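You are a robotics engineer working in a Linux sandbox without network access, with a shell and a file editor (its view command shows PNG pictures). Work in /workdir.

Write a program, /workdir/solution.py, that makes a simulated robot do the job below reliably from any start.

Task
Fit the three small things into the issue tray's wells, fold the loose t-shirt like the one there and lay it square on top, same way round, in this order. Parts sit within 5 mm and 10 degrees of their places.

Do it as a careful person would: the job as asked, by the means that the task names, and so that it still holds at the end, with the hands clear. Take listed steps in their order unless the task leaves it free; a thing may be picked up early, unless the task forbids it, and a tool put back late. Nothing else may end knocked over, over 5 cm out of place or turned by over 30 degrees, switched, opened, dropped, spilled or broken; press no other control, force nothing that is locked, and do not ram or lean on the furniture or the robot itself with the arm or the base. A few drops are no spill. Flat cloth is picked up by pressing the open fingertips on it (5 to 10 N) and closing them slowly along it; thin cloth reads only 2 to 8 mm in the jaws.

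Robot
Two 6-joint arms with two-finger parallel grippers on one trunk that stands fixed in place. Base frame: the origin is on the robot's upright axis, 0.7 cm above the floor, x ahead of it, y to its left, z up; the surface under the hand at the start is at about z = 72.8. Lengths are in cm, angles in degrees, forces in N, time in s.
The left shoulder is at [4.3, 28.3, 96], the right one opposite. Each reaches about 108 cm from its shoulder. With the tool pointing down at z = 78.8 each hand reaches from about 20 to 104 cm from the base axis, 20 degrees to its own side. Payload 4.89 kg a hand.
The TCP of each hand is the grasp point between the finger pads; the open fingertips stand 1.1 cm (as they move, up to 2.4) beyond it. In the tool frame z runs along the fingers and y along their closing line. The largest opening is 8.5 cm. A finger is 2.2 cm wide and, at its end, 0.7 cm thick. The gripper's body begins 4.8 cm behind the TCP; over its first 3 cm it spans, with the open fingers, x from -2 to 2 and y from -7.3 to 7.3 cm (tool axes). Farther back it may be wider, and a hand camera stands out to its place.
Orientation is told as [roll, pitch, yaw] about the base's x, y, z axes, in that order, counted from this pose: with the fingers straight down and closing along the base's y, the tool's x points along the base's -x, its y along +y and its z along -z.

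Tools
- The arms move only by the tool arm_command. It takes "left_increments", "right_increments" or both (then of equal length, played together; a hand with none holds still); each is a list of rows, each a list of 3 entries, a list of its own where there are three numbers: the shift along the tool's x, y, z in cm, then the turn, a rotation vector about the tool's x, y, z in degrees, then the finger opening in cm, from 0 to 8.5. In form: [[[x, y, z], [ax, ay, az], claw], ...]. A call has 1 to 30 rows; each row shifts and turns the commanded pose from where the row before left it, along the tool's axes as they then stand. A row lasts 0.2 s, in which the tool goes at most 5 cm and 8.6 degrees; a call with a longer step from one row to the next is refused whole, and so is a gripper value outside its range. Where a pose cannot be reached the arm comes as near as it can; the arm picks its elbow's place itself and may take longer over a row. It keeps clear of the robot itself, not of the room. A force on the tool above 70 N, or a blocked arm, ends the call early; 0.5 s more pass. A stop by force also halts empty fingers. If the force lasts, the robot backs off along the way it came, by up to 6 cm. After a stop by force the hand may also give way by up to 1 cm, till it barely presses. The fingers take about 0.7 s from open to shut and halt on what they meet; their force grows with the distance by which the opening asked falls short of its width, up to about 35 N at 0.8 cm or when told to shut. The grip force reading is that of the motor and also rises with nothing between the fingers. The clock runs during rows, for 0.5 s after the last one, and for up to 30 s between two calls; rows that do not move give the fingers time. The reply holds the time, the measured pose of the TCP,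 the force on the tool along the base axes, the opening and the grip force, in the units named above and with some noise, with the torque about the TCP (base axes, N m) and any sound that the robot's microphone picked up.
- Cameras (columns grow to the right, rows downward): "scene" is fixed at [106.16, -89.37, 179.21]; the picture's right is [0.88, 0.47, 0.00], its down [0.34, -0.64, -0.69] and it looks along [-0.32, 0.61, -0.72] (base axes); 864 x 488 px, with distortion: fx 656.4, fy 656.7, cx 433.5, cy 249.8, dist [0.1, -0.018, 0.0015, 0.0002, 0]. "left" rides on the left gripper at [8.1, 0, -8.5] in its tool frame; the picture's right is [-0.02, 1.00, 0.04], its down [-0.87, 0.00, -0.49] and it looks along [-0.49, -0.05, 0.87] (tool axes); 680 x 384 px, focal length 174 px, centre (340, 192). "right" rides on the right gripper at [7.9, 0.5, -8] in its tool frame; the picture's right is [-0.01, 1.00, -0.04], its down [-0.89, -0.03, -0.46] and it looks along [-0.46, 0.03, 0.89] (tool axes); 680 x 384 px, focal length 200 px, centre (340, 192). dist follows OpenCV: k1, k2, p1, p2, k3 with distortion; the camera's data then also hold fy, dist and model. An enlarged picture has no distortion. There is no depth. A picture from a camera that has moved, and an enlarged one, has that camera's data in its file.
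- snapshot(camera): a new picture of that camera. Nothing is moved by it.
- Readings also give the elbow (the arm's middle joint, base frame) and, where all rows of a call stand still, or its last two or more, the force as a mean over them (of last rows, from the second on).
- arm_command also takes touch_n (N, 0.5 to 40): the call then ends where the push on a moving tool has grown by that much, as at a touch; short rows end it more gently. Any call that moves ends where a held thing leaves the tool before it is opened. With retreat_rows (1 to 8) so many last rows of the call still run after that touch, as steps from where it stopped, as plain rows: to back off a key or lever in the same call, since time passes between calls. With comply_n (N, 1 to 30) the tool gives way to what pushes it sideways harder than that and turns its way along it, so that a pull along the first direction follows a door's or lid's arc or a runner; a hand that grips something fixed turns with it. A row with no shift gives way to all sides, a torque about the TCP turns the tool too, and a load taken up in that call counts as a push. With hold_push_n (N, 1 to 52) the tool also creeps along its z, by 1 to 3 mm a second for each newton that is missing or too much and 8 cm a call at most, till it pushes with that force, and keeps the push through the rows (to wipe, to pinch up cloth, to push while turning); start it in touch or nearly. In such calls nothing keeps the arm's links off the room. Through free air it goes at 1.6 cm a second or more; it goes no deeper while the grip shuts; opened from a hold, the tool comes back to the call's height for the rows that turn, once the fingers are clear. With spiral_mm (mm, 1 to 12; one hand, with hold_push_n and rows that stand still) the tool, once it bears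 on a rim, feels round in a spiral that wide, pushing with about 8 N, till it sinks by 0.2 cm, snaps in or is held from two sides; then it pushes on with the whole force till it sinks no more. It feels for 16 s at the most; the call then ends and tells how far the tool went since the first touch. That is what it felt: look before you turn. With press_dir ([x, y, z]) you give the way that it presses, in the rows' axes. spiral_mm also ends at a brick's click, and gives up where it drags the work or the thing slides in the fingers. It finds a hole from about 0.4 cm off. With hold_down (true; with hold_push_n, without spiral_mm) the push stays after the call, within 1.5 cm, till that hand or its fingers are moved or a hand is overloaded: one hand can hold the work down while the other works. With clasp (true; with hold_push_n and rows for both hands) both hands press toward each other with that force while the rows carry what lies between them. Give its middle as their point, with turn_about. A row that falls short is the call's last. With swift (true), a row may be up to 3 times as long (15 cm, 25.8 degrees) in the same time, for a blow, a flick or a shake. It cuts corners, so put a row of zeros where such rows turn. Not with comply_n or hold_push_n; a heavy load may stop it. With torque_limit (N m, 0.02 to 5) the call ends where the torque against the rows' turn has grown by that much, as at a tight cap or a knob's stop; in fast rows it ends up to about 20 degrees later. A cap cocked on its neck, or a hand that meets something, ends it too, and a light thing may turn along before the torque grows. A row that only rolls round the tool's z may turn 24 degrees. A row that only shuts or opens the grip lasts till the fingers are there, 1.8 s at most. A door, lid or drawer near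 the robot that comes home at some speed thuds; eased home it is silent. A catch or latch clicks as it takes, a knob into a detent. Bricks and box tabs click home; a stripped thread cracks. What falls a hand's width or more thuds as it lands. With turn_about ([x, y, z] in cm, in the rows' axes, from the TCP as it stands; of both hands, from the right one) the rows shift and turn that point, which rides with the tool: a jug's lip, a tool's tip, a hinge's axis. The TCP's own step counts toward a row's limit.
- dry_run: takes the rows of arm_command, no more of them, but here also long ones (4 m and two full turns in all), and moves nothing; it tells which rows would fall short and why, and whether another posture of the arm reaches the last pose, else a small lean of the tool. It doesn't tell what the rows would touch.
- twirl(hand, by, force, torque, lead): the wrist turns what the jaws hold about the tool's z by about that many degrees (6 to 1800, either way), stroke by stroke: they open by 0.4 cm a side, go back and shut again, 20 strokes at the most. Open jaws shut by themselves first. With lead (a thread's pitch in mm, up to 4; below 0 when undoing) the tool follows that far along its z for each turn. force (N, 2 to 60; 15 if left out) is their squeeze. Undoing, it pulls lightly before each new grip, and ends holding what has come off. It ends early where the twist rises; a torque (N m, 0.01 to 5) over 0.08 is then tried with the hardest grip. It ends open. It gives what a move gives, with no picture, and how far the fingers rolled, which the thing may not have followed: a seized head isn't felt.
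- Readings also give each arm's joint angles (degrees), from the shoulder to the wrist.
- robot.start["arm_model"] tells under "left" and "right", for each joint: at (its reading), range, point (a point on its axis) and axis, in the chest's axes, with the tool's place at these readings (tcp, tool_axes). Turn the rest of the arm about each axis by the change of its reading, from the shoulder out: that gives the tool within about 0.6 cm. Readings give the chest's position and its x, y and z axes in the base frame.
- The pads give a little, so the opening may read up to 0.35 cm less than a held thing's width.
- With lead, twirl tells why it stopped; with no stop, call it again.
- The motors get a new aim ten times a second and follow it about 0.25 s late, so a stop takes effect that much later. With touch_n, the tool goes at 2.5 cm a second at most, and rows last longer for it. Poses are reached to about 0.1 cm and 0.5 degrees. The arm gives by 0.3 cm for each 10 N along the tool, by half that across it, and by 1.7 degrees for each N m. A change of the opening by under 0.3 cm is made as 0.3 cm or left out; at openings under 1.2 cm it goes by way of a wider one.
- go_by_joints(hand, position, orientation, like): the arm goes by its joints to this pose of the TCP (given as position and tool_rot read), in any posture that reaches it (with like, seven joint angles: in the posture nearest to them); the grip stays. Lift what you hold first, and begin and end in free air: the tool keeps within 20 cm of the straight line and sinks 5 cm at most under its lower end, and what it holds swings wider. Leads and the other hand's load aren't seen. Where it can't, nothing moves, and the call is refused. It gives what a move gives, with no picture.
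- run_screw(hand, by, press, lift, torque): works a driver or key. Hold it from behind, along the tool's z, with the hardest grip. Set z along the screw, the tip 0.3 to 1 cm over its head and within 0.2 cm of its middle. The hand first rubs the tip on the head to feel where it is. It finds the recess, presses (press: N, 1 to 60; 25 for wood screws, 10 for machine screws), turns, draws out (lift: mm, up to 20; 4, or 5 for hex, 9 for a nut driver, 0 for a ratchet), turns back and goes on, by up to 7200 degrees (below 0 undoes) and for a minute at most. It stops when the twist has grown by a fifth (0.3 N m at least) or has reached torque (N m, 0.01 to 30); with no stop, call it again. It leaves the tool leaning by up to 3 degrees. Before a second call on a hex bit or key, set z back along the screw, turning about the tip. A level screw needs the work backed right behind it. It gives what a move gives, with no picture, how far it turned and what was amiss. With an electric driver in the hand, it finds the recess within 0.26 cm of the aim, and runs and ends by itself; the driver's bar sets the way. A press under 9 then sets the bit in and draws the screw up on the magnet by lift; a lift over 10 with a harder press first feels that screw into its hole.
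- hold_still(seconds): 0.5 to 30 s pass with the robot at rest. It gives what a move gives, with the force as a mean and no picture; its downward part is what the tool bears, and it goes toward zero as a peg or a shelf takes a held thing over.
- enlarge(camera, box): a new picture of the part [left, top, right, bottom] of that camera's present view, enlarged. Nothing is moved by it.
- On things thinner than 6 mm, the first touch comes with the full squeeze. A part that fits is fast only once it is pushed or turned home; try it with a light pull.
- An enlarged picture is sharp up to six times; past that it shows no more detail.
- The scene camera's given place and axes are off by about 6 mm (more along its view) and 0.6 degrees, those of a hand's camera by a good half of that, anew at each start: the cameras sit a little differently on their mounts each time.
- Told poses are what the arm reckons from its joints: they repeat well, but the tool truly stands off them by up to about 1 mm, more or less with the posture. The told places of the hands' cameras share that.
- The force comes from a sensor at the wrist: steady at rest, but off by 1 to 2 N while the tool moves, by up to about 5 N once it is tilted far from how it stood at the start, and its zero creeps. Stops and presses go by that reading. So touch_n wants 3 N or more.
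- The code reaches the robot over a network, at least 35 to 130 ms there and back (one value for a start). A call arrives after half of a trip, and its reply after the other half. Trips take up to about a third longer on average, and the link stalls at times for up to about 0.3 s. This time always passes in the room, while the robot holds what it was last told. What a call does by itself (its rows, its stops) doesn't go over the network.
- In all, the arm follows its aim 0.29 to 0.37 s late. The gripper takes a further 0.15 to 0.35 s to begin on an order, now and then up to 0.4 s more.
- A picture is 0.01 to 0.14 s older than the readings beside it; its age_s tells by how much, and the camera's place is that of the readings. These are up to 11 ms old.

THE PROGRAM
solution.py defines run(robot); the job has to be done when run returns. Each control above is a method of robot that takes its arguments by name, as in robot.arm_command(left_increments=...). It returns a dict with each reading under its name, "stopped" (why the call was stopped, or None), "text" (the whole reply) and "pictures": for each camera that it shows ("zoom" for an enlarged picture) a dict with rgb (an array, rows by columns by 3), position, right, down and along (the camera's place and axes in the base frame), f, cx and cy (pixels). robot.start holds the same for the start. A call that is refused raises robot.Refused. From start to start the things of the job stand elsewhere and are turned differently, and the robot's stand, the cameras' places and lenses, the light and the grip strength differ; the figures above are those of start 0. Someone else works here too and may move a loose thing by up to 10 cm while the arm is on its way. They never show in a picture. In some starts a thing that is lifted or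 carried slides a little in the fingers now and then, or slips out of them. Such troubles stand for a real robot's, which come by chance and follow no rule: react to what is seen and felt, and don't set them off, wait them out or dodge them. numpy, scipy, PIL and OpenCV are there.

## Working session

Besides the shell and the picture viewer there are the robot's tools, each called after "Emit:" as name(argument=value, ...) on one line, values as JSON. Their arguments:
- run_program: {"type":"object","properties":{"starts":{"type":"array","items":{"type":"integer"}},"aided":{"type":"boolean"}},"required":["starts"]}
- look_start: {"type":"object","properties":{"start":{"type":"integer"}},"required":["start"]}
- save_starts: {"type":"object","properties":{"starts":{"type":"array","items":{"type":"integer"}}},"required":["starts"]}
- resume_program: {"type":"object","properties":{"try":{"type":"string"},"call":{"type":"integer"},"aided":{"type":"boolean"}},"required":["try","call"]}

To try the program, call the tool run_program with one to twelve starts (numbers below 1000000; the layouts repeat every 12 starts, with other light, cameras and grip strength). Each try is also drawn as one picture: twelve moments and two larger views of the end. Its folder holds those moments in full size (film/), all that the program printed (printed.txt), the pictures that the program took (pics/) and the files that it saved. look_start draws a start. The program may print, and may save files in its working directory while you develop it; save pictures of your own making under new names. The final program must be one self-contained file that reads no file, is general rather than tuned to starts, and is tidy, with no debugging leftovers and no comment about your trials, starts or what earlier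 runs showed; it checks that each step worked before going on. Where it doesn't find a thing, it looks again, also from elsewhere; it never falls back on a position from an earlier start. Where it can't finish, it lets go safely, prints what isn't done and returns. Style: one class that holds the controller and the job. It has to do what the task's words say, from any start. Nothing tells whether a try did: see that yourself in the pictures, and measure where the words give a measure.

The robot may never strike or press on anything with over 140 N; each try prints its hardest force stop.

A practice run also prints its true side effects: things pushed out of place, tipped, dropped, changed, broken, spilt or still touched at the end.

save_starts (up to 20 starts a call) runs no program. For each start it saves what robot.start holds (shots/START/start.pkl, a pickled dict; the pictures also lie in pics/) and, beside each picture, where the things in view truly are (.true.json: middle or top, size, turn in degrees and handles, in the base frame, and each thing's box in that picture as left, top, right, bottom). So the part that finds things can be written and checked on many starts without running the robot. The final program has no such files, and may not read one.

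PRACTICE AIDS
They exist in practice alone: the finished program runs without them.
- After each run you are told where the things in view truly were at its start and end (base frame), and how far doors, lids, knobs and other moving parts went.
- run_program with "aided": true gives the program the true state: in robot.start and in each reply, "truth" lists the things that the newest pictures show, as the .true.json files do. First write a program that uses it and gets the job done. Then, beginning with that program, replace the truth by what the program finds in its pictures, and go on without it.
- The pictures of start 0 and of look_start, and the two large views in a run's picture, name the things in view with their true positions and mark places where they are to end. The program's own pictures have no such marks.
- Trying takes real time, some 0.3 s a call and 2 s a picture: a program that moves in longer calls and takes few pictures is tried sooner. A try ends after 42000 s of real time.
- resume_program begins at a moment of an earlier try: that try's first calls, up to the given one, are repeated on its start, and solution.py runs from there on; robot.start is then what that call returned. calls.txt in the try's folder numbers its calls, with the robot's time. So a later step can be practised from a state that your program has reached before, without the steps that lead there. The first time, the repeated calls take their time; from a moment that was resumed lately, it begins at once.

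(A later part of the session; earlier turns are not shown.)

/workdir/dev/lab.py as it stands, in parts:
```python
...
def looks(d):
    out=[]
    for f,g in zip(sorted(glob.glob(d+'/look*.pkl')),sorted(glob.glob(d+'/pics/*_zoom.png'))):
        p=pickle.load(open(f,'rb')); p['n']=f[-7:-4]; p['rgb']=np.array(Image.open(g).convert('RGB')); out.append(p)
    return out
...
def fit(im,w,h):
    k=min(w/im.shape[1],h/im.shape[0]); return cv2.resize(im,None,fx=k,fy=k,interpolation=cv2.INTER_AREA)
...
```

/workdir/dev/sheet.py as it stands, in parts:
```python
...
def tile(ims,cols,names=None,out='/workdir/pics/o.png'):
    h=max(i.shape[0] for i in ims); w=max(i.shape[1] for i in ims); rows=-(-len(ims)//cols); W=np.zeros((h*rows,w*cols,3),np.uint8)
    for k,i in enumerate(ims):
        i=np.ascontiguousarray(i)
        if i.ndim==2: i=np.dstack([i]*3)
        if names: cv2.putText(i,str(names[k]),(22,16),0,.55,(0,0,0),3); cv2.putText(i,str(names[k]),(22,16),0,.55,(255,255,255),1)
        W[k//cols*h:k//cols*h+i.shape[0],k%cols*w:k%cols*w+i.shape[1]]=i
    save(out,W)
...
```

```bash
cd /workdir && cat src/e_shirt.py src/f_run.py
```

```text
    # ------------------------------------------------------------------ the t-shirt

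    def pinch(self, spots, yaw, openings, sheets, aside):
        """Pinch up so many sheets at a spot for each hand; a hand that fails tries again a little aside.

        Leaves in self.held, for each hand, the fingertips' place, the yaw and the lean along it.
        """
        spots, openings = dict(zip(HANDS, spots)), dict(zip(HANDS, openings))
        fewest, most = SHEETS[sheets]
        hands, self.held = HANDS, np.zeros((2, 5))
        for shift in (0, 1, -1, 0, 1, -1):
            poses = {}
            for hand in hands:
                tip = spots[hand] + shift * aside
                poses[hand] = self.grasp_pose(hand, tip + 0.5 * UP, yaw, openings[hand])
                self.held[HANDS.index(hand)] = *tip, yaw, poses[hand][4:6] @ turn(yaw)[:2, 0]
            self.go({hand: self.within_reach(hand, changed(poses[hand], 6 * UP)) for hand in hands})
            self.go(poses)
            closing = np.r_[1, 1, 1, np.linspace(1, 0, sheets + 3)]
            self.send(hands, [[changed(self.pose(hand), opening=openings[hand] * part) for hand in hands]
                              for part in closing], hold_push_n=7.0)
            hands = [hand for hand in HANDS if not fewest <= self.width(hand) <= most]
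            if not hands:
                return sum(openings.values())
            for hand in hands:
                openings[hand] += 0.4 if self.width(hand) < fewest else -0.4
            self.let_go(hands, openings[hands[0]], 4)
        raise RuntimeError("the t-shirt could not be pinched up")

    def cloth_pose(self, hand, hold):
        """The pose for a hold (x, y, z, yaw, lean), leaning further out if the arm's reach needs it."""
        wanted = hold[4] * turn(hold[3])[:2, 0]
        utmost = self.outward(hand, hold)[:2] * np.interp(hold[2], (4, 16, 50), (50, 65, 80))
        return self.least_leaning(
            hand, lambda part: tip_pose(hold[:3], hold[3], wanted + (utmost - wanted) * part / 50, 0), 50)

    def carry(self, *route, speed):
        """Take the pinched cloth through pairs of holds, and see that both hands still have it."""
        goals = []
        for holds in route:
            rows = np.ceil(np.linalg.norm((holds - self.held)[:, :3], axis=1).max() / (speed * ROW_TIME))
            for step in np.linspace(self.held, holds, max(1, int(rows)) + 1)[1:]:
                goals.append({hand: self.cloth_pose(hand, hold) for hand, hold in zip(HANDS, step)})
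            self.held = holds
        self.go(*goals)
        if min(self.width(hand) for hand in HANDS) < 0.1:
            raise RuntimeError("the t-shirt slipped from the fingers")

    def shirt_picture(self, middle, attempt):
        return self.look(middle + (-3 * attempt, 0, 0), (24 + 4 * attempt, 40), 48 + 4 * attempt, 10 * attempt)

    def find_shirt(self):
        """The places of the loose shirt's collar and hem."""
        for attempt in range(3):
            picture = self.shirt_picture(np.array([-3.0, 56.0, 0.0]), attempt)
            image = yellowness(picture)
            middle = np.array([10.0, 56.0, 0.0])
            collar, score = match_outline(picture, image, SLEEVES, middle, (18, 22), np.arange(-45, 46), 0.3)
            hem, hem_score = match_outline(picture, image, HEM, middle, (18, 22), np.arange(-20, 21), 0.3)
            if score > 0.3 and hem_score > 0.4:
                return collar, hem
        raise RuntimeError("the loose t-shirt was not found")

    @staticmethod
    def cloth_map(picture, middle, half_size):
        """Points of the largest piece of yellow cloth, and the middle of the print on it (or None)."""
        grid = level_grid(middle, half_size, 0.2)
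        yellow = sample(picture, yellowness(picture), grid)
        light = sample(picture, sum(colours(picture)[:2]), grid)
        cloth = ndimage.binary_fill_holes(yellow > 0.6 * np.percentile(yellow, 85))
        pieces, _ = ndimage.label(ndimage.binary_opening(cloth, iterations=2))
        cloth = pieces == 1 + np.bincount(pieces.ravel(), minlength=2)[1:].argmax()
        ink = ndimage.binary_erosion(cloth, iterations=4) & (light < 0.6 * ndimage.grey_closing(light, 13))
        density = ndimage.uniform_filter(ink.astype(float), (56, 64))
        if density.max() < 0.2:
            return grid[cloth], None
        near = (abs(grid - grid[np.unravel_index(density.argmax(), density.shape)]) < (6.5, 7.5, 1)).all(2)
        return grid[cloth], np.percentile(grid[ink & near], (2, 98), axis=0).mean(0)

    def find_doubled_shirt(self):
        """The places of the collar and the hem, and the fold's x, when the shirt lies doubled straight."""
        middle = np.array([-13.0, 62.0, 0.7])
        for attempt in range(3):
            picture = self.shirt_picture(middle, attempt)
            cloth, logo = self.cloth_map(picture, middle, (26, 38))
            hem, score = match_outline(picture, yellowness(picture), HEM, middle + (17, 0, -0.7), (10, 12),
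                                       np.arange(-12, 12.1, 0.5), 0.3)
            if logo is not None and score > 0.25:
                fold = np.percentile(cloth[abs(cloth[:, 1] - logo[1] + PILE_HALF) < 3, 0], 0.3)
                return np.array([logo[0] + PRINT_TO_COLLAR, logo[1], 0, 0]), hem, fold
        raise RuntimeError("the t-shirt does not lie doubled with its print up")

    def straighten(self, collar, hem):
        """Lift the upper half by its shoulders, draw the shirt out and lay that half square on the lower."""
        back, half = SHOULDER_HOLD
        spots = placed([(back, half, 0.3), (back, -half, 0.3)], collar)
        on_lower_half = abs(spots[:, 1] - hem[1]) < 26
        gathered = self.pinch(spots, collar[3], np.where(on_lower_half, 3.7, 4.5), 2, 1.2 * turn(collar[3])[:, 1])
        half = (np.linalg.norm(self.held[0, :2] - self.held[1, :2]) - gathered / 2 + 2.0) / 2
        y = hem[1] + (self.held[:, :3].mean(0) - collar[:3]) @ turn(collar[3])[:, 1]
        leans = np.minimum(self.held[:, 4] + 12, 34)

        def holds(x, z, lean):
            return np.array([(x, y + half, z, 0, lean * leans[0]), (x, y - half, z, 0, lean * leans[1])])

        self.carry(self.held * (1, 1, 1, 0.7, 1) + (-9, 4, 16, 0, 0), holds(-20, 26, 0), speed=20)
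        self.carry(holds(-39, 22, 0), speed=20)
        self.carry(holds(-25, 24, 0.5), holds(-10, 14, 1), holds(0, 2, 1), speed=18)
        self.held = None
        self.let_go(HANDS, 3.5)

    def double_shirt(self):
        """Fold the shirt in half, shoulders on hem. Gives the collar's place and the fold's x."""
        collar, hem = self.find_shirt()
        for _ in range(2):
            self.straighten(collar, hem)
            self.park_left()
            collar, hem, fold = self.find_doubled_shirt()
            if abs(collar[0] - fold - PILE_FAR + PILE_NEAR) < 2.2 and -1 < collar[0] - hem[0] < 3.5:
                break
        return collar, fold

    def fold_onto_pile(self, collar, fold, pile):
        """Lift the doubled shirt along one side's crease and lay it on the pile in thirds, front up."""
        crease = collar[1] - PILE_HALF - 0.5
        near, far = fold + 2.5, collar[0] - 5.6
        self.pinch(np.array([(near, crease, 0.6), (far, crease, 0.6)]), 0, (6, 6), 4, np.zeros(3))
        span = far - near + 0.5
        target = (PILE_NEAR + PILE_FAR) / 2 + far - (fold + collar[0]) / 2 + 0.5

        def holds(x, y, z, place):
            return np.c_[placed([(x - span, y, z), (x, y, z)], place), [(place[3], 0)] * 2]

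        def over_pile(*points):
            return [holds(target, y, z, pile) for y, z in points]

        self.carry(holds(far, crease + 4, 25, np.zeros(4)), holds(far - 1, crease - 6, 52, np.zeros(4)), speed=21)
        self.carry(*over_pile((10, 55), (-7.5, 54), (-7.5, 54), (-7.5, 54)), speed=15)
        self.carry(*over_pile((-1.2, 45), (15.3, 27.5)), speed=15)
        self.carry(*over_pile((2.8, 19.5), (-6.2, 11), (-11, 5.5)), speed=15)
        self.held = None
        self.let_go(HANDS, 4)

    def lies_neatly(self, pile):
        """Whether the shirt's edges and print are where the pile's were."""
        middle = placed((4, 0, 4), pile)
        cloth, logo = self.cloth_map(self.look(middle, (24, 22), 44), middle, (26, 22))
        if logo is None:
            return False
        cloth, logo = ((points - pile[:3]) @ turn(pile[3]) for points in (cloth, logo))
        edges = np.percentile(cloth[:, :2], (0.1, 99.9), axis=0)
        misses = edges - [(PILE_NEAR, -PILE_HALF), (PILE_FAR, PILE_HALF)]
        return abs(misses).max() < 2.5 and abs(logo[:2] - (PILE_FAR - PRINT_TO_COLLAR, 0)).max() < 2.5

    def stack_shirt(self):
        collar, fold = self.double_shirt()
        self.slide_tray(TRAY_DRAWN, 3.0)
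        for search in (4, 9):
            pile = self.find_pile(self.tray[:3], (search, search), self.tray[3] + np.arange(-6, 6.1, 0.5))
            if pile is not None:
                break
        else:
            raise RuntimeError("the pile was not found")
        self.fold_onto_pile(collar, fold, pile)
        self.park_left()
        if self.lies_neatly(pile):
            self.undone.remove(SHIRT_UNDONE)

    # ------------------------------------------------------------------ the job

    def tidy_up(self):
        """Put down whatever is still held, slide the tray back and take the hands clear."""
        if self.held is not None:
            self.held = None
            self.move({hand: self.cloth_pose(hand, np.r_[self.pose(hand)[:2], 8, 0, 0]) for hand in HANDS}, speed=12.0)
            self.let_go(HANDS, 4)
        self.park_left()
        self.slide_tray(np.zeros(4), 0.3)
        self.go({"right": self.viewpoint(np.array([-8.0, 0.0, 0.0]), 45)})

    def work(self):
        self.survey()
        for name in THINGS:
            self.seat(name)
        self.stack_shirt()

    def run(self):
        for part in (self.work, self.tidy_up):
            try:
                part()
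            except (RuntimeError, self.robot.Refused) as trouble:
                print("Stopped:", trouble)
        print("Not done: " + "; ".join(self.undone) if self.undone else "The job is done.")


def run(robot):
    IssueTrayJob(robot).run()
```

```bash
cd /workdir && cat dev/log.py dev/c2.py dev/lab.py dev/ed.py; cat dev/sheet.py; ls dev runs | head -120
```

```text
import builtins, os, pickle, time, json
def print(*a, **k):
    with open('log.txt','a') as f: builtins.print(*a, **k, file=f)
np.set_printoptions(precision=2, suppress=True, linewidth=200)
START=int(os.getcwd().split('start')[-1].split('_')[0]) if 'start' in os.getcwd() else 0
class Spy:
    def __init__(s,r):
        s.r=r; s.start=r.start; s.Refused=r.Refused; s.T={t['name']:t for t in r.start.get('truth',[])}; s.t0=time.time(); s.n=0
    def __getattr__(s,name):
        def call(**k):
            rep=getattr(s.r,name)(**k); s.n+=1
            for t in rep.get('truth',[]): s.T[t['name']]=t
            if name=='arm_command':
                import inspect
                tag='>'.join(f.function for f in inspect.stack(0)[1:6][::-1] if f.function not in('send','move','run','<module>','_run_code','_run_module_as_main','main'))
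                hs=[h for h in HANDS if h+'_increments' in k]
                print(f"#{s.n} [{time.time()-s.t0:.0f}s t={rep['clock']}] {tag} n={len(k[hs[0]+'_increments'])}",*[f"| {h[0]} {s.job.pose(h,rep)[:6].round(1).tolist()} F{rep[h+'_wrist_force']} w{rep[h+'_grip_width']}" for h in hs],*(['STOP',rep['stopped']] if rep['stopped'] else []),*[('NOTE',x,y) for x,y in rep.items() if not x.startswith(('left_','right_','chest','pict','text','truth','clock','stopped','taken','arm_model','left joints','right joints'))])
            return rep
        return call
class Dev(IssueTrayJob):
    def __init__(s,robot):
        spy=Spy(robot); spy.job=s; super().__init__(spy)
    def pose(s,h,rep=None):
        if rep: s.reply=rep
        return super().pose(h)
    def look(s,middle,half,*a):
        p=super().look(middle,half,*a)
        import inspect
        pickle.dump(dict(p,rgb=None,middle=middle,half=half,origin=s.origin,frame=s.axes,truth=dict(s.robot.T),who=[f.function for f in inspect.stack(0)[1:4]],state={k:v for k,v in vars(s).items() if k not in('robot','reply','camera')}),open(f'look{s.robot.n:03d}.pkl','wb'))
        return p
    def true(s,name):
        t=s.robot.T.get(name)
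        if t is None: return None
        if 'own_corners' in t: return dict(oc=s.L(t['own_corners']).round(1).tolist(),neck=s.L(t['neck']).round(1).tolist(),top=round(t['top_z']-float(s.origin[2]),1),co=s.L(t['corners'])[:,:2].round(1).tolist())
        return np.r_[s.L([*t['centre'][:2],t['foot_top_z'][0]]),t['yaw']-heading(s.axes[:,0]),t['tilt']]
    def inspect(s,thing,guess):
        r=super().inspect(thing,guess); name=[k for k in THINGS if THINGS[k]['shade'] is thing['shade']][0]
        print('INSPECT',name,'fallen' if thing is FALLEN_TORCH else '',r,'true',s.true(name)); return r
    def carry(s,*a,**k):
        try: super().carry(*a,**k)
        finally: s.robot.snapshot(camera='scene'); print('CARRY',s.true('yellow t-shirt'))
    def pinch(s,*a,**k):
        print('PINCH',*[np.round(x,1).tolist() for x in a]); return super().pinch(*a,**k)
    def true_frame(s):
        T=s.robot.T; tray=T['issue tray']; oc=np.array(T['yellow t-shirt']['own_corners'])
        return np.array([*tray['centre'][:2],tray['foot_top_z'][0]]),heading(oc[0]-oc[1])-90
    def L(s,p): return (np.array(p)-s.origin)@s.axes
def traced(name,what):
    def f(s,*a,**k):
        r=getattr(IssueTrayJob,name)(s,*a,**k); print(name.upper(),str(r).replace('array',''),'tray',s.tray,'true',s.true(what)); return r
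    setattr(Dev,name,f)
for n in('survey','find_pile','find_tray'): traced(n,'issue tray')
for n in('find_shirt','find_doubled_shirt','lies_neatly'): traced(n,'yellow t-shirt')
def run(robot): Dev(robot).run()
def knock(s):
    t=s.true('torch'); a={60:0,61:90,62:180,63:-30,64:140}[START]
    if a in(0,-30,180) and np.sign(s.true('earpiece case')[0]-t[0])==np.sign(np.cos(np.radians(a))): a=180-a+20
    d=turn(a)[:,0]; yaw=wrap(a,180)
    p=s.grasp_pose('right',t[:3]+7*UP+2.2*d,yaw,0)
    s.go({'right':s.within_reach('right',changed(p,-6*d+8*UP))},{'right':changed(p,-6*d)}); s.move({'right':p},speed=6); s.rise(['right'],10)
def work(s):
    s.survey()
    if START<65: knock(s)
    for name in THINGS: s.seat(name)
    s.find_shirt()
Dev.work=work
import sys,glob,re,pickle,os
sys.path.insert(0,'/workdir/dev')
import numpy as np, cv2
from PIL import Image
from sheet import tile,num
import util
np.set_printoptions(precision=2,suppress=True,linewidth=200)
src=''.join(open(f).read() for f in sorted(glob.glob('/workdir/src/*.py')))
open('/tmp/job.py','w').write(src); sys.path.insert(0,'/tmp')
from job import *
def dirs(run): return sorted(glob.glob(f'/workdir/runs/{run}_start*'),key=num)
def looks(d):
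    out=[]
    for f,g in zip(sorted(glob.glob(d+'/look*.pkl')),sorted(glob.glob(d+'/pics/*_zoom.png'))):
        p=pickle.load(open(f,'rb')); p['n']=f[-7:-4]; p['rgb']=np.array(Image.open(g).convert('RGB')); out.append(p)
    return out
def job(p):
    j=IssueTrayJob.__new__(IssueTrayJob); vars(j).update(p['state']); return j
def fit(im,w,h):
    k=min(w/im.shape[1],h/im.shape[0]); return cv2.resize(im,None,fx=k,fy=k,interpolation=cv2.INTER_AREA)
def top(p,mid,half,s,g=5):
    G=level_grid(np.array(mid,float),half,1/s)[::-1,::-1]; im=sample(p,p['rgb'],G); o=im.copy()
    for u in np.arange(-100,200,g):
        r=int(round((mid[0]+half[0]-u)*s)); c=int(round((mid[1]+half[1]-u)*s)); cv2.line(o,(0,r),(9999,r),(255,255,255)); cv2.line(o,(c,0),(c,9999),(255,255,255))
    im=cv2.addWeighted(im,.8,o,.2,0)
    for u in np.arange(-100,200,g):
        r=int(round((mid[0]+half[0]-u)*s)); c=int(round((mid[1]+half[1]-u)*s)); cv2.putText(im,str(u),(1,r),0,.33,(255,255,255)); cv2.putText(im,str(u),(c,im.shape[0]-3),0,.33,(255,255,255))
    return im
def sub(f,*pairs):
    p='/workdir/'+f; s=open(p).read()
    for a,b in zip(pairs[::2],pairs[1::2]):
        assert s.count(a)==1,(f,s.count(a),a); s=s.replace(a,b)
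    open(p,'w').write(s)
def between(f,a,b,new):
    p='/workdir/'+f; s=open(p).read(); i=s.index(a); j=s.index(b,i) if b else len(s); open(p,'w').write(s[:i]+new+s[j:])
import sys,glob,re
sys.path.insert(0,'/workdir/dev')
from util import *
from base import unit,UP
def frame(n):
    T=truth(n%12); t=T['issue tray']; oc=np.array(T['yellow t-shirt']['own_corners']); h=oc[0]-oc[1]; psi=np.degrees(np.arctan2(h[1],h[0]))-90
    return np.array([*t['centre'][:2],t['foot_top_z'][0]]),psi
def num(d): return int(re.search(r'start(\d+)',d).group(1))
def top(cam,n,u0=-35,u1=20,v0=5,v1=105,s=5,z=0.5):
    o,psi=frame(n); us=u1-(np.arange(int((u1-u0)*s))+.5)/s; vs=v1-(np.arange(int((v1-v0)*s))+.5)/s
    U,V=np.meshgrid(us,vs,indexing='ij'); P=o+U[...,None]*unit(psi)+V[...,None]*unit(psi+90)+z*UP
    uv=project(cam,P).astype(np.float32)-.5; im=cv2.remap(cam['rgb'],uv[...,0],uv[...,1],cv2.INTER_CUBIC); g=im.copy()
    for u in range(-100,100,10): cv2.line(g,(0,int((u1-u)*s)),(9999,int((u1-u)*s)),(255,255,255))
    for v in range(-100,200,10): cv2.line(g,(int((v1-v)*s),0),(int((v1-v)*s),9999),(255,255,255))
    im=cv2.addWeighted(im,.8,g,.2,0)
    for u in range(-100,100,10): cv2.putText(im,str(u),(1,int((u1-u)*s)),0,.33,(255,255,255))
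    for v in range(-100,200,10): cv2.putText(im,str(v),(int((v1-v)*s),im.shape[0]-3),0,.33,(255,255,255))
    return im
def tile(ims,cols,names=None,out='/workdir/pics/o.png'):
    h=max(i.shape[0] for i in ims); w=max(i.shape[1] for i in ims); rows=-(-len(ims)//cols); W=np.zeros((h*rows,w*cols,3),np.uint8)
    for k,i in enumerate(ims):
        i=np.ascontiguousarray(i)
        if i.ndim==2: i=np.dstack([i]*3)
        if names: cv2.putText(i,str(names[k]),(22,16),0,.55,(0,0,0),3); cv2.putText(i,str(names[k]),(22,16),0,.55,(255,255,255),1)
        W[k//cols*h:k//cols*h+i.shape[0],k%cols*w:k%cols*w+i.shape[1]]=i
    save(out,W)
if __name__=='__main__':
    m=sys.argv[1]
    if m=='seq':   # seq RUN kind from to
        fs=sorted(glob.glob(f'/workdir/runs/{sys.argv[2]}/pics/*_{sys.argv[3]}.png'))[int(sys.argv[4]):int(sys.argv[5])]
        tile([cv2.resize(load(f)['rgb'],(480,271),interpolation=cv2.INTER_AREA) for f in fs],3,[f.split('/')[-1] for f in fs])
    if m=='top':   # top RUNNO index [u0 u1 v0 v1 s z cols]
        ims=[];nm=[]; a=[float(x) for x in sys.argv[4:]]
        for d in sorted(glob.glob(f'/workdir/runs/{sys.argv[2]}_start*'),key=num):
            fs=sorted(glob.glob(d+'/pics/*_zoom.png'))
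            for i in map(int,sys.argv[3].split(',')):
                if -len(fs)<=i<len(fs): ims.append(top(load(fs[i]),num(d),*a[:6])); nm.append(num(d))
        tile(ims,int(a[6]) if len(a)>6 else 3,nm)
dev:
base.py
c1.py
c2.py
cv.py
e1.py
e2.py
e3.py
e4.py
e5.py
e6.py
ed.py
fake.py
k3.py
lab.py
lg.py
log.py
sheet.py
util.py

runs:
002_start4
003_start9
004_start1
004_start10
004_start11
004_start16
004_start6
004_start9
007_start0
007_start10
007_start16
007_start25
007_start32
007_start47
007_start51
007_start9
008_start12
008_start16
008_start24
008_start3
008_start31
008_start34
008_start38
008_start39
008_start43
008_start45
008_start49
008_start58
009_start12
009_start16
009_start24
009_start3
009_start31
009_start34
009_start38
009_start39
009_start43
009_start45
009_start49
009_start58
010_start12
010_start16
010_start24
010_start3
010_start31
010_start34
010_start38
010_start39
010_start43
010_start45
010_start49
010_start58
011_start0
011_start1
011_start10
011_start11
011_start2
011_start3
011_start4
011_start5
011_start6
011_start7
011_start8
011_start9
012_start60
012_start61
012_start62
012_start63
012_start64
012_start65
012_start66
012_start67
012_start68
012_start69
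012_start70
012_start71
```

```bash
cd /workdir && for n in 65 66 69 71; do echo == $n; grep -E "INSPECT|SURVEY|FIND_" runs/012_start$n/log.txt | cut -c1-170; done; grep -n "" runs/012_start71/log.txt | sed -n '48,75p' | cut -c1-210
```

```text
== 65
FIND_PILE [ 81.4 -53.6  73.3  -9. ] tray [0. 0. 0. 0.] true [ 80.8 -54.5  73.7 -99.    0. ]
SURVEY None tray [0. 0. 0. 0.] true [  0.08  -0.14  -0.09 -90.76   0.  ]
INSPECT torch  [ 4.68 30.07 -0.38 -0.31] true [  4.7   30.04  -0.09 -91.76   0.  ]
INSPECT torch  [-21.45 -10.98   0.26  -0.98] true [-21.49 -10.94   0.51 -90.76   0.  ]
INSPECT log book  [-23.47  58.88  -0.13 -92.64] true [-23.51  58.79  -0.09 -92.76   0.  ]
INSPECT log book  [-21.83  13.03   0.4   88.55] true [-21.74  13.78   1.51 -91.76   0.  ]
INSPECT log book  [-21.75  13.75   1.58 -91.29] true [-21.74  13.78   1.51 -91.76   0.  ]
INSPECT log book  [-21.46  10.04   0.54 -88.93] true [-21.39   9.99   0.51 -89.76   0.  ]
INSPECT earpiece case  [ -1.92  23.61  -0.34 -85.8 ] true [ -1.94  23.62  -0.09 -88.76   0.  ]
INSPECT earpiece case  [-21.58  -1.06   0.3  -86.21] true [-21.61  -1.06   0.51 -92.76   0.  ]
FIND_SHIRT (([ 11.2,  48.8,   0. , -22. ]), ([17.2, 61.1,  0. ,  0. ])) tray [0. 0. 0. 0.] true {'oc': [[17.3, 85.7, 0.1], [16.9, 35.9, 0.1], [-16.8, 21.4, 0.0], [10.9, 8
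== 66
FIND_PILE [ 87.8 -47.2  73.3  -3. ] tray [0. 0. 0. 0.] true [ 87.  -47.1  72.8 -93.    0. ]
SURVEY None tray [0. 0. 0. 0.] true [ -0.04  -0.13  -0.05 -89.93   0.  ]
INSPECT torch  [ 4.44 32.58 -0.21 -0.22] true [  4.41  32.65  -0.05 -74.93   0.  ]
INSPECT torch  [-21.39 -11.08   0.31   0.07] true [-21.39 -10.99   0.55 -74.93   0.  ]
INSPECT log book  [-24.01  64.25  -0.15 -73.75] true [-24.12  64.27  -0.05 -73.93   0.  ]
INSPECT log book  None true [-21.52  10.03   0.55 -89.93   0.  ]
INSPECT log book  None true [-21.52  10.03   0.55 -89.93   0.  ]
INSPECT log book  [-21.5    9.94   0.58 -89.36] true [-21.52  10.03   0.55 -89.93   0.  ]
INSPECT earpiece case  [ -0.42  23.45  -0.36 -60.58] true [ -0.51  23.48  -0.05 -62.93   0.  ]
INSPECT earpiece case  [-21.3   -1.06   0.23 -85.97] true [-21.32  -1.07   0.55 -90.93   0.  ]
FIND_SHIRT (([ 11.2,  48.8,   0. , -22. ]), ([17.2, 61.1,  0. ,  0. ])) tray [0. 0. 0. 0.] true {'oc': [[17.0, 85.7, 0.1], [16.7, 36.0, 0.1], [-16.9, 21.3, 0.2], [10.7, 8
== 69
FIND_PILE [ 85.4 -48.   73.3  -7.5] tray [0. 0. 0. 0.] true [ 84.8 -48.4  73.2 -97.    0. ]
SURVEY None tray [0. 0. 0. 0.] true [  0.02   0.07   0.06 -90.16   0.  ]
INSPECT torch  [-1.95 23.04 -0.16 -0.59] true [ -1.93  23.     0.06 -55.16   0.  ]
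INSPECT torch  [-21.55 -10.83   0.49   0.16] true [-21.53 -10.87   0.66 -55.16   0.  ]
INSPECT log book  [ -23.93   70.91    0.08 -119.4 ] true [ -23.89   70.93    0.06 -119.16    0.  ]
INSPECT log book  None true [-21.53  10.08   0.66 -90.16   0.  ]
INSPECT log book  None true [-21.53  10.08   0.66 -90.16   0.  ]
INSPECT log book  [-21.59  10.07   0.61 -90.56] true [-21.53  10.08   0.66 -90.16   0.  ]
INSPECT earpiece case  [  7.46  23.18  -0.21 -71.94] true [  7.41  23.22   0.06 -78.16   0.  ]
INSPECT earpiece case  [ -21.53   -0.9     0.42 -102.65] true [-21.52  -0.9    0.66 -96.16   0.  ]
FIND_SHIRT (([ 10.9,  49.1,   0. , -22. ]), ([16.9, 61.1,  0. ,  0. ])) tray [0. 0. 0. 0.] true {'oc': [[16.2, 86.2, 0.2], [16.4, 36.4, 0.2], [-17.0, 21.4, 0.3], [9.8, 88
== 71
FIND_PILE [ 90.2 -36.   73.3   3. ] tray [0. 0. 0. 0.] true [ 90.7 -36.5  73.7 -88.    0. ]
SURVEY None tray [0. 0. 0. 0.] true [  0.05   0.16   0.14 -90.27   0.  ]
INSPECT torch  [-6.2  23.46 -0.07 -0.28] true [ -6.03  23.52   0.14 -69.27   0.  ]
INSPECT torch  [-21.45 -10.97   0.5    0.04] true [-21.31 -11.     0.74 -69.27   0.  ]
INSPECT log book  [-24.2   66.64   0.11 -69.63] true [-24.23  66.77   0.14 -69.27   0.  ]
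INSPECT log book  [-21.33   9.96   0.66 -91.39] true [-21.28  10.01   0.74 -91.27   0.  ]
INSPECT earpiece case  [   1.4    26.79   -0.03 -101.33] true [  1.51  26.92   0.14 -99.27   0.  ]
INSPECT earpiece case  [-21.63  -1.04   0.76 -78.2 ] true [-21.61  -0.98   0.54 -83.27  11.  ]
FIND_SHIRT (([ 10.9,  48.8,   0. , -22. ]), ([17.5, 61.1,  0. ,  0. ])) tray [0. 0. 0. 0.] true {'oc': [[16.3, 86.2, 0.3], [16.5, 36.4, 0.3], [-17.0, 21.5, 0.4], [9.9, 88
48:INSPECT earpiece case  [   1.4    26.79   -0.03 -101.33] true [  1.51  26.92   0.14 -99.27   0.  ]
49:#62 [119s t=101.8] bring_to_well>grasp>go n=2 | r [0.9, 26.6, 11.6, 18.2, 1.1, 0.2] F[0.1, -0.8, -0.4] w7.81
50:#63 [120s t=102.8] bring_to_well>grasp>lower n=2 | r [1.4, 26.8, 5.7, 18.7, 0.6, 0.3] F[-0.5, -0.6, 0.0] w7.81
51:#64 [122s t=105.1] bring_to_well>grasp>lower n=8 | r [1.3, 26.8, 2.6, 18.7, 1.2, 0.3] F[-0.7, -0.8, -0.3] w7.81
52:#65 [123s t=106.5] seat>bring_to_well>grasp>grip n=1 | r [1.3, 26.8, 2.7, 18.2, 1.1, 0.7] F[-0.6, -1.0, 0.1] w5.4
53:#66 [127s t=110.0] work>seat>bring_to_well n=14 | r [-21.5, -1.0, 8.1, 29.5, 1.1, 0.9] F[0.3, -0.3, -1.4] w5.4
54:#67 [128s t=110.8] seat>bring_to_well>lower n=1 | r [-21.5, -1.0, 6.5, 29.5, 1.1, 0.9] F[0.2, -1.1, 0.1] w5.4
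55:#68 [131s t=113.2] seat>bring_to_well>lower n=8 | r [-21.6, -1.1, 3.8, 29.5, 1.1, 0.9] F[0.0, -0.5, 0.3] w5.4 STOP stopped in row 8 (right hand): the force on the tool changed by as much as was asked; the co
56:#69 [160s t=130.5] work>seat>bring_to_well n=2 | r [-21.9, -1.2, 3.8, 30.6, 0.8, 0.5] F[-0.5, -0.3, 5.5] w5.4 ('NOTE', 'the right tool went since the first touch', [-0.33, -0.2, 0.0])
57:#70 [163s t=132.2] seat>bring_to_well>let_go>grip n=1 | r [-21.9, -1.3, 3.8, 30.5, 0.9, 0.5] F[-0.3, -1.0, -0.3] w6.84
58:#71 [164s t=134.3] bring_to_well>let_go>rise n=3 | r [-21.8, -1.3, 16.5, 30.5, 0.9, 0.5] F[-0.5, -1.1, -0.5] w6.84
59:#72 [166s t=136.1] look>look>go n=6 | r [-17.6, -4.4, 17.9, 1.0, -0.5, 12.2] F[-0.7, -0.5, -0.5] w8.51
60:#74 [167s t=137.5] look>look>go n=3 | r [-17.7, 2.0, 18.1, 0.6, 0.5, -12.0] F[-0.5, -0.4, 0.2] w8.51
61:INSPECT earpiece case  [-21.63  -1.04   0.76 -78.2 ] true [-21.61  -0.98   0.54 -83.27  11.  ]
62:#76 [170s t=140.7] look>look>go n=12 | r [-13.2, 49.2, 37.3, 0.1, 13.5, 9.6] F[-0.3, -0.9, -0.8] w8.51
63:FIND_SHIRT (([ 10.9,  48.8,   0. , -22. ]), ([17.5, 61.1,  0. ,  0. ])) tray [0. 0. 0. 0.] true {'oc': [[16.3, 86.2, 0.3], [16.5, 36.4, 0.3], [-17.0, 21.5, 0.4], [9.9, 88.0, 0.4]], 'neck': [8.7, 49.6, 0.7], 
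64:#78 [173s t=143.2] tidy_up>park_left>go n=1 | l [-33.5, 98.0, 36.4, -0.1, -0.0, -0.0] F[0.5, -0.5, 0.5] w8.51
65:#79 [175s t=146.3] tidy_up>go n=12 | r [-8.2, -0.2, 36.2, 0.0, -0.1, 0.3] F[-0.4, -0.5, 0.1] w8.51
66:Not done: the t-shirt is not folded neatly onto the pile
```

```bash
cd /workdir && for n in 60 61 62 63 64; do echo == $n; grep -E "INSPECT" runs/012_start$n/log.txt | cut -c1-170 | uniq | head -9; done
```

```text
== 60
INSPECT torch  [-6.44 25.17 -6.71  0.08] true [ -8.91  24.29  -1.   119.13  94.  ]
INSPECT torch  None true [ -8.91  24.29  -1.   119.13  94.  ]
INSPECT torch  [-6.46 25.16 -6.8  -0.01] true [ -8.91  24.29  -1.   119.13  94.  ]
INSPECT torch  None true [ -8.91  24.29  -1.   119.13  94.  ]
INSPECT torch  [-6.48 25.19 -6.66  0.05] true [ -8.91  24.29  -1.   119.13  94.  ]
INSPECT torch  None true [ -8.91  24.29  -1.   119.13  94.  ]
INSPECT torch  [-6.46 25.13 -7.42 25.06] true [ -8.91  24.29  -1.   119.13  94.  ]
INSPECT torch  None true [ -8.91  24.29  -1.   119.13  94.  ]
INSPECT torch  [ -6.36  25.31  -7.06 -31.37] true [ -8.91  24.29  -1.   119.13  94.  ]
== 61
INSPECT torch  None true [ -7.27  30.17  -0.63 174.11  92.  ]
INSPECT torch fallen [ -7.3   30.63   0.35 -88.  ] true [ -7.27  30.17  -0.63 174.11  92.  ]
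INSPECT torch  [-4.72 31.33 -6.52  0.18] true [ -6.99  30.78  -0.63 -86.89  93.  ]
INSPECT torch  None true [ -6.99  30.78  -0.63 -86.89  93.  ]
INSPECT torch  [ -4.69  31.37  -6.75 -23.48] true [ -6.99  30.78  -0.63 -86.89  93.  ]
INSPECT torch  None true [ -6.99  30.78  -0.63 -86.89  93.  ]
INSPECT torch  [ -4.6   31.39  -6.95 -27.16] true [ -6.99  30.78  -0.63 -86.89  93.  ]
INSPECT torch  None true [ -6.99  30.78  -0.63 -86.89  93.  ]
INSPECT torch  [-4.66 31.32 -6.44 20.02] true [ -6.99  30.78  -0.63 -86.89  93.  ]
== 62
INSPECT torch  [-6.33 21.89 -6.5  14.45] true [  -8.71   22.5    -0.66 -100.34   94.  ]
INSPECT torch  None true [  -8.71   22.5    -0.66 -100.34   94.  ]
INSPECT torch  [ -6.31  22.01  -6.91 -27.27] true [  -8.71   22.5    -0.66 -100.34   94.  ]
INSPECT torch  None true [  -8.71   22.5    -0.66 -100.34   94.  ]
INSPECT torch  [-6.4  21.88 -6.68 26.17] true [  -8.71   22.5    -0.66 -100.34   94.  ]
INSPECT torch  None true [  -8.71   22.5    -0.66 -100.34   94.  ]
INSPECT torch  [ -6.31  21.93  -6.67 -18.12] true [  -8.71   22.5    -0.66 -100.34   94.  ]
INSPECT torch  None true [  -8.71   22.5    -0.66 -100.34   94.  ]
INSPECT torch  [-6.46 21.93 -6.63 23.3 ] true [  -8.71   22.5    -0.66 -100.34   94.  ]
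== 63
INSPECT torch fallen [-9.39 21.58 -0.02 64.93] true [ -9.18  21.82  -0.65 -53.73  94.  ]
INSPECT torch  [-21.51 -11.04   0.32   0.59] true [-21.42 -11.04   0.65  -9.73   0.  ]
INSPECT log book  [-21.51  76.75   0.   -87.99] true [-21.33  76.71   0.05 -88.73   0.  ]
INSPECT log book  [-21.56  10.01   0.56 -89.93] true [-21.42  10.     0.65 -90.73   0.  ]
INSPECT earpiece case  [  4.45  26.57  -0.01 -53.55] true [  4.57  26.61   0.05 -54.73   0.  ]
INSPECT earpiece case  [-21.37  -1.04   0.24 -86.15] true [-21.29  -1.11   0.65 -93.73   0.  ]
== 64
INSPECT torch  None true [  -8.72   29.05   -0.77 -138.84   92.  ]
INSPECT torch fallen [ -9.08  29.44  -0.18 -47.23] true [  -8.72   29.05   -0.77 -138.84   92.  ]
INSPECT torch  None true [ -8.54  29.65  -0.77 -68.84  93.  ]
INSPECT torch fallen [-9.11 29.35  0.07 21.55] true [ -8.54  29.65  -0.77 -68.84  93.  ]
INSPECT torch  [-21.57 -11.15   0.28   0.03] true [-21.52 -11.02   0.43 -75.84   0.  ]
INSPECT log book  [-24.72  72.31  -0.06 -77.32] true [-24.71  72.43  -0.17 -76.84   0.  ]
INSPECT log book  [-21.57   9.89   0.57 -89.99] true [-21.44  10.09   0.43 -89.84   0.  ]
INSPECT earpiece case  [  6.09  24.1   -0.38 -79.51] true [  6.08  24.15  -0.17 -77.84   0.  ]
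INSPECT earpiece case  [-21.53  -1.03   0.24 -85.92] true [-21.52  -0.92   0.43 -88.84   0.  ]
```

```bash
cd /workdir && grep -n "" runs/012_start65/log.txt | sed -n '30,48p' | cut -c1-230; grep -h "seat>bring_to_well>lower n=[5-9]" runs/012_start*/log.txt | cut -c1-125 | awk '{print $8,$9,$10,$17,$18}' | sort | column -c 200
```

```text
30:#40 [52s t=54.7] look>look>go n=3 | r [-23.4, 63.3, 17.3, 47.6, 9.0, -8.2] F[-0.1, -0.7, 0.5] w8.5
31:INSPECT log book  [-23.47  58.88  -0.13 -92.64] true [-23.51  58.79  -0.09 -92.76   0.  ]
32:#42 [54s t=57.1] bring_to_well>grasp>go n=7 | r [-23.5, 59.0, 11.6, 87.4, -0.1, 0.0] F[0.1, -0.2, 0.1] w7.46
33:#43 [55s t=58.1] bring_to_well>grasp>lower n=2 | r [-23.4, 58.8, 5.6, 87.3, -0.1, 0.0] F[-0.3, 0.1, 0.4] w7.46
34:#44 [91s t=60.4] bring_to_well>grasp>lower n=8 | r [-23.4, 58.8, 2.6, 87.3, -0.1, 0.0] F[-0.8, -0.3, 0.4] w7.46
35:#45 [133s t=61.9] seat>bring_to_well>grasp>grip n=1 | r [-23.4, 58.8, 2.6, 87.3, -0.0, -0.0] F[-0.4, -0.2, 1.1] w5.0
36:#46 [149s t=66.1] work>seat>bring_to_well n=18 | r [-21.6, 10.0, 8.1, 89.9, 0.0, 0.3] F[0.0, 0.1, 0.1] w4.03 STOP stopped in row 18 (right hand): the held thing left the tool; the commanded pose is now the measured one
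37:#47 [151s t=67.4] seat>bring_to_well>let_go>grip n=1 | r [-21.6, 10.0, 8.1, 89.9, 0.0, 0.2] F[-0.3, 0.6, -0.1] w6.44
38:#48 [152s t=68.7] bring_to_well>let_go>rise n=3 | r [-21.6, 10.0, 21.1, 89.9, 0.1, 0.2] F[0.2, -0.3, -0.3] w6.44
39:#49 [154s t=71.8] look>look>go n=12 | r [-17.5, 6.9, 17.7, 9.1, -2.0, 11.9] F[-0.6, 0.9, -0.3] w8.5
40:#51 [156s t=73.1] look>look>go n=3 | r [-18.5, 13.5, 17.9, 8.6, 2.0, -11.7] F[0.8, -0.9, 0.2] w8.5
41:INSPECT log book  [-21.83  13.03   0.4   88.55] true [-21.74  13.78   1.51 -91.76   0.  ]
42:#53 [157s t=74.9] look>look>go n=4 | r [-21.1, 9.7, 31.2, 4.5, -0.0, -0.0] F[-0.3, -0.2, -0.3] w8.5
43:#55 [161s t=76.9] look>look>go n=4 | r [-17.4, 10.5, 17.1, 12.3, -2.8, 11.7] F[-0.6, 0.7, -0.6] w8.5
44:#57 [163s t=78.2] look>look>go n=3 | r [-18.7, 17.0, 17.3, 12.2, 2.7, -12.0] F[0.5, -0.8, 0.0] w8.5
45:INSPECT log book  [-21.75  13.75   1.58 -91.29] true [-21.74  13.78   1.51 -91.76   0.  ]
46:#59 [166s t=81.4] bring_to_well>grasp>go n=11 | r [-21.8, 13.8, 13.2, 88.8, 0.0, 0.2] F[0.3, 0.2, -0.2] w7.46
47:#60 [167s t=82.5] bring_to_well>grasp>lower n=2 | r [-21.8, 13.7, 7.1, 88.7, -0.1, 0.1] F[0.1, 0.4, -0.1] w7.46
48:#61 [168s t=84.8] bring_to_well>grasp>lower n=8 | r [-21.8, 13.8, 4.2, 88.7, 0.0, 0.1] F[0.0, 0.0, 0.5] w7.46bash: column: command not found
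```

```bash
cd /workdir && cat > /tmp/a.py <<'E'
import sys; sys.path.insert(0,'/workdir/dev')
from lab import *
ims=[];nm=[]
for n in (66,69,65):
    L=[p for p in looks(f'runs/012_start{n}') if 'inspect' in p['who']]
    for p in L[4:8]:
        ims.append(p['rgb'][:,148:532]); nm.append(f"{n}-{p['n']}")
L=[p for p in looks('runs/012_start71') if 'inspect' in p['who']]
for p in L[2:4]+L[-2:]: ims.append(p['rgb'][:,148:532]); nm.append('71')
tile([fit(i,300,300) for i in ims],4,nm)
E
python3 /tmp/a.py;  grep -h "seat>bring_to_well>lower n=[5-9]" runs/012_start*/log.txt | cut -c1-125 | awk '{print $10,$11,$18,$19}' | sort | tr '\n' ';'
```

```text
3.6, -13.6,  ;3.6, -2.0,  ;3.6, 13.1,  ;3.6, 4.8,  ;3.6, 48.5,  ;3.6, 8.6,  ;3.6, 89.6,  ;3.6, 90.4,  ;3.7, -1.7,  ;3.7, -19.3,  ;3.7, 12.4,  ;3.7, 22.9, STOP stopp;3.7, 90.0,  ;3.8, 29.5, STOP stopped;3.8, 4.9,  ;3.8, 90.0,  ;3.8, 90.0, STOP stopped;3.8, 90.0, STOP stopped;3.8, 90.1, STOP stopped;3.9, 89.9,  ;3.9, 89.9, STOP stopped;3.9, 90.2,  ;4.0, 89.6,  ;4.0, 89.8, STOP stopped;7.0, -0.4,  ;7.1, -0.6,  ;7.9, 21.5,  ;7.9, 30.0,  ;8.0, 20.1,  ;8.0, 20.5,  ;8.1, 18.0,  ;8.1, 19.0,  ;8.1, 5.1,  ;
```

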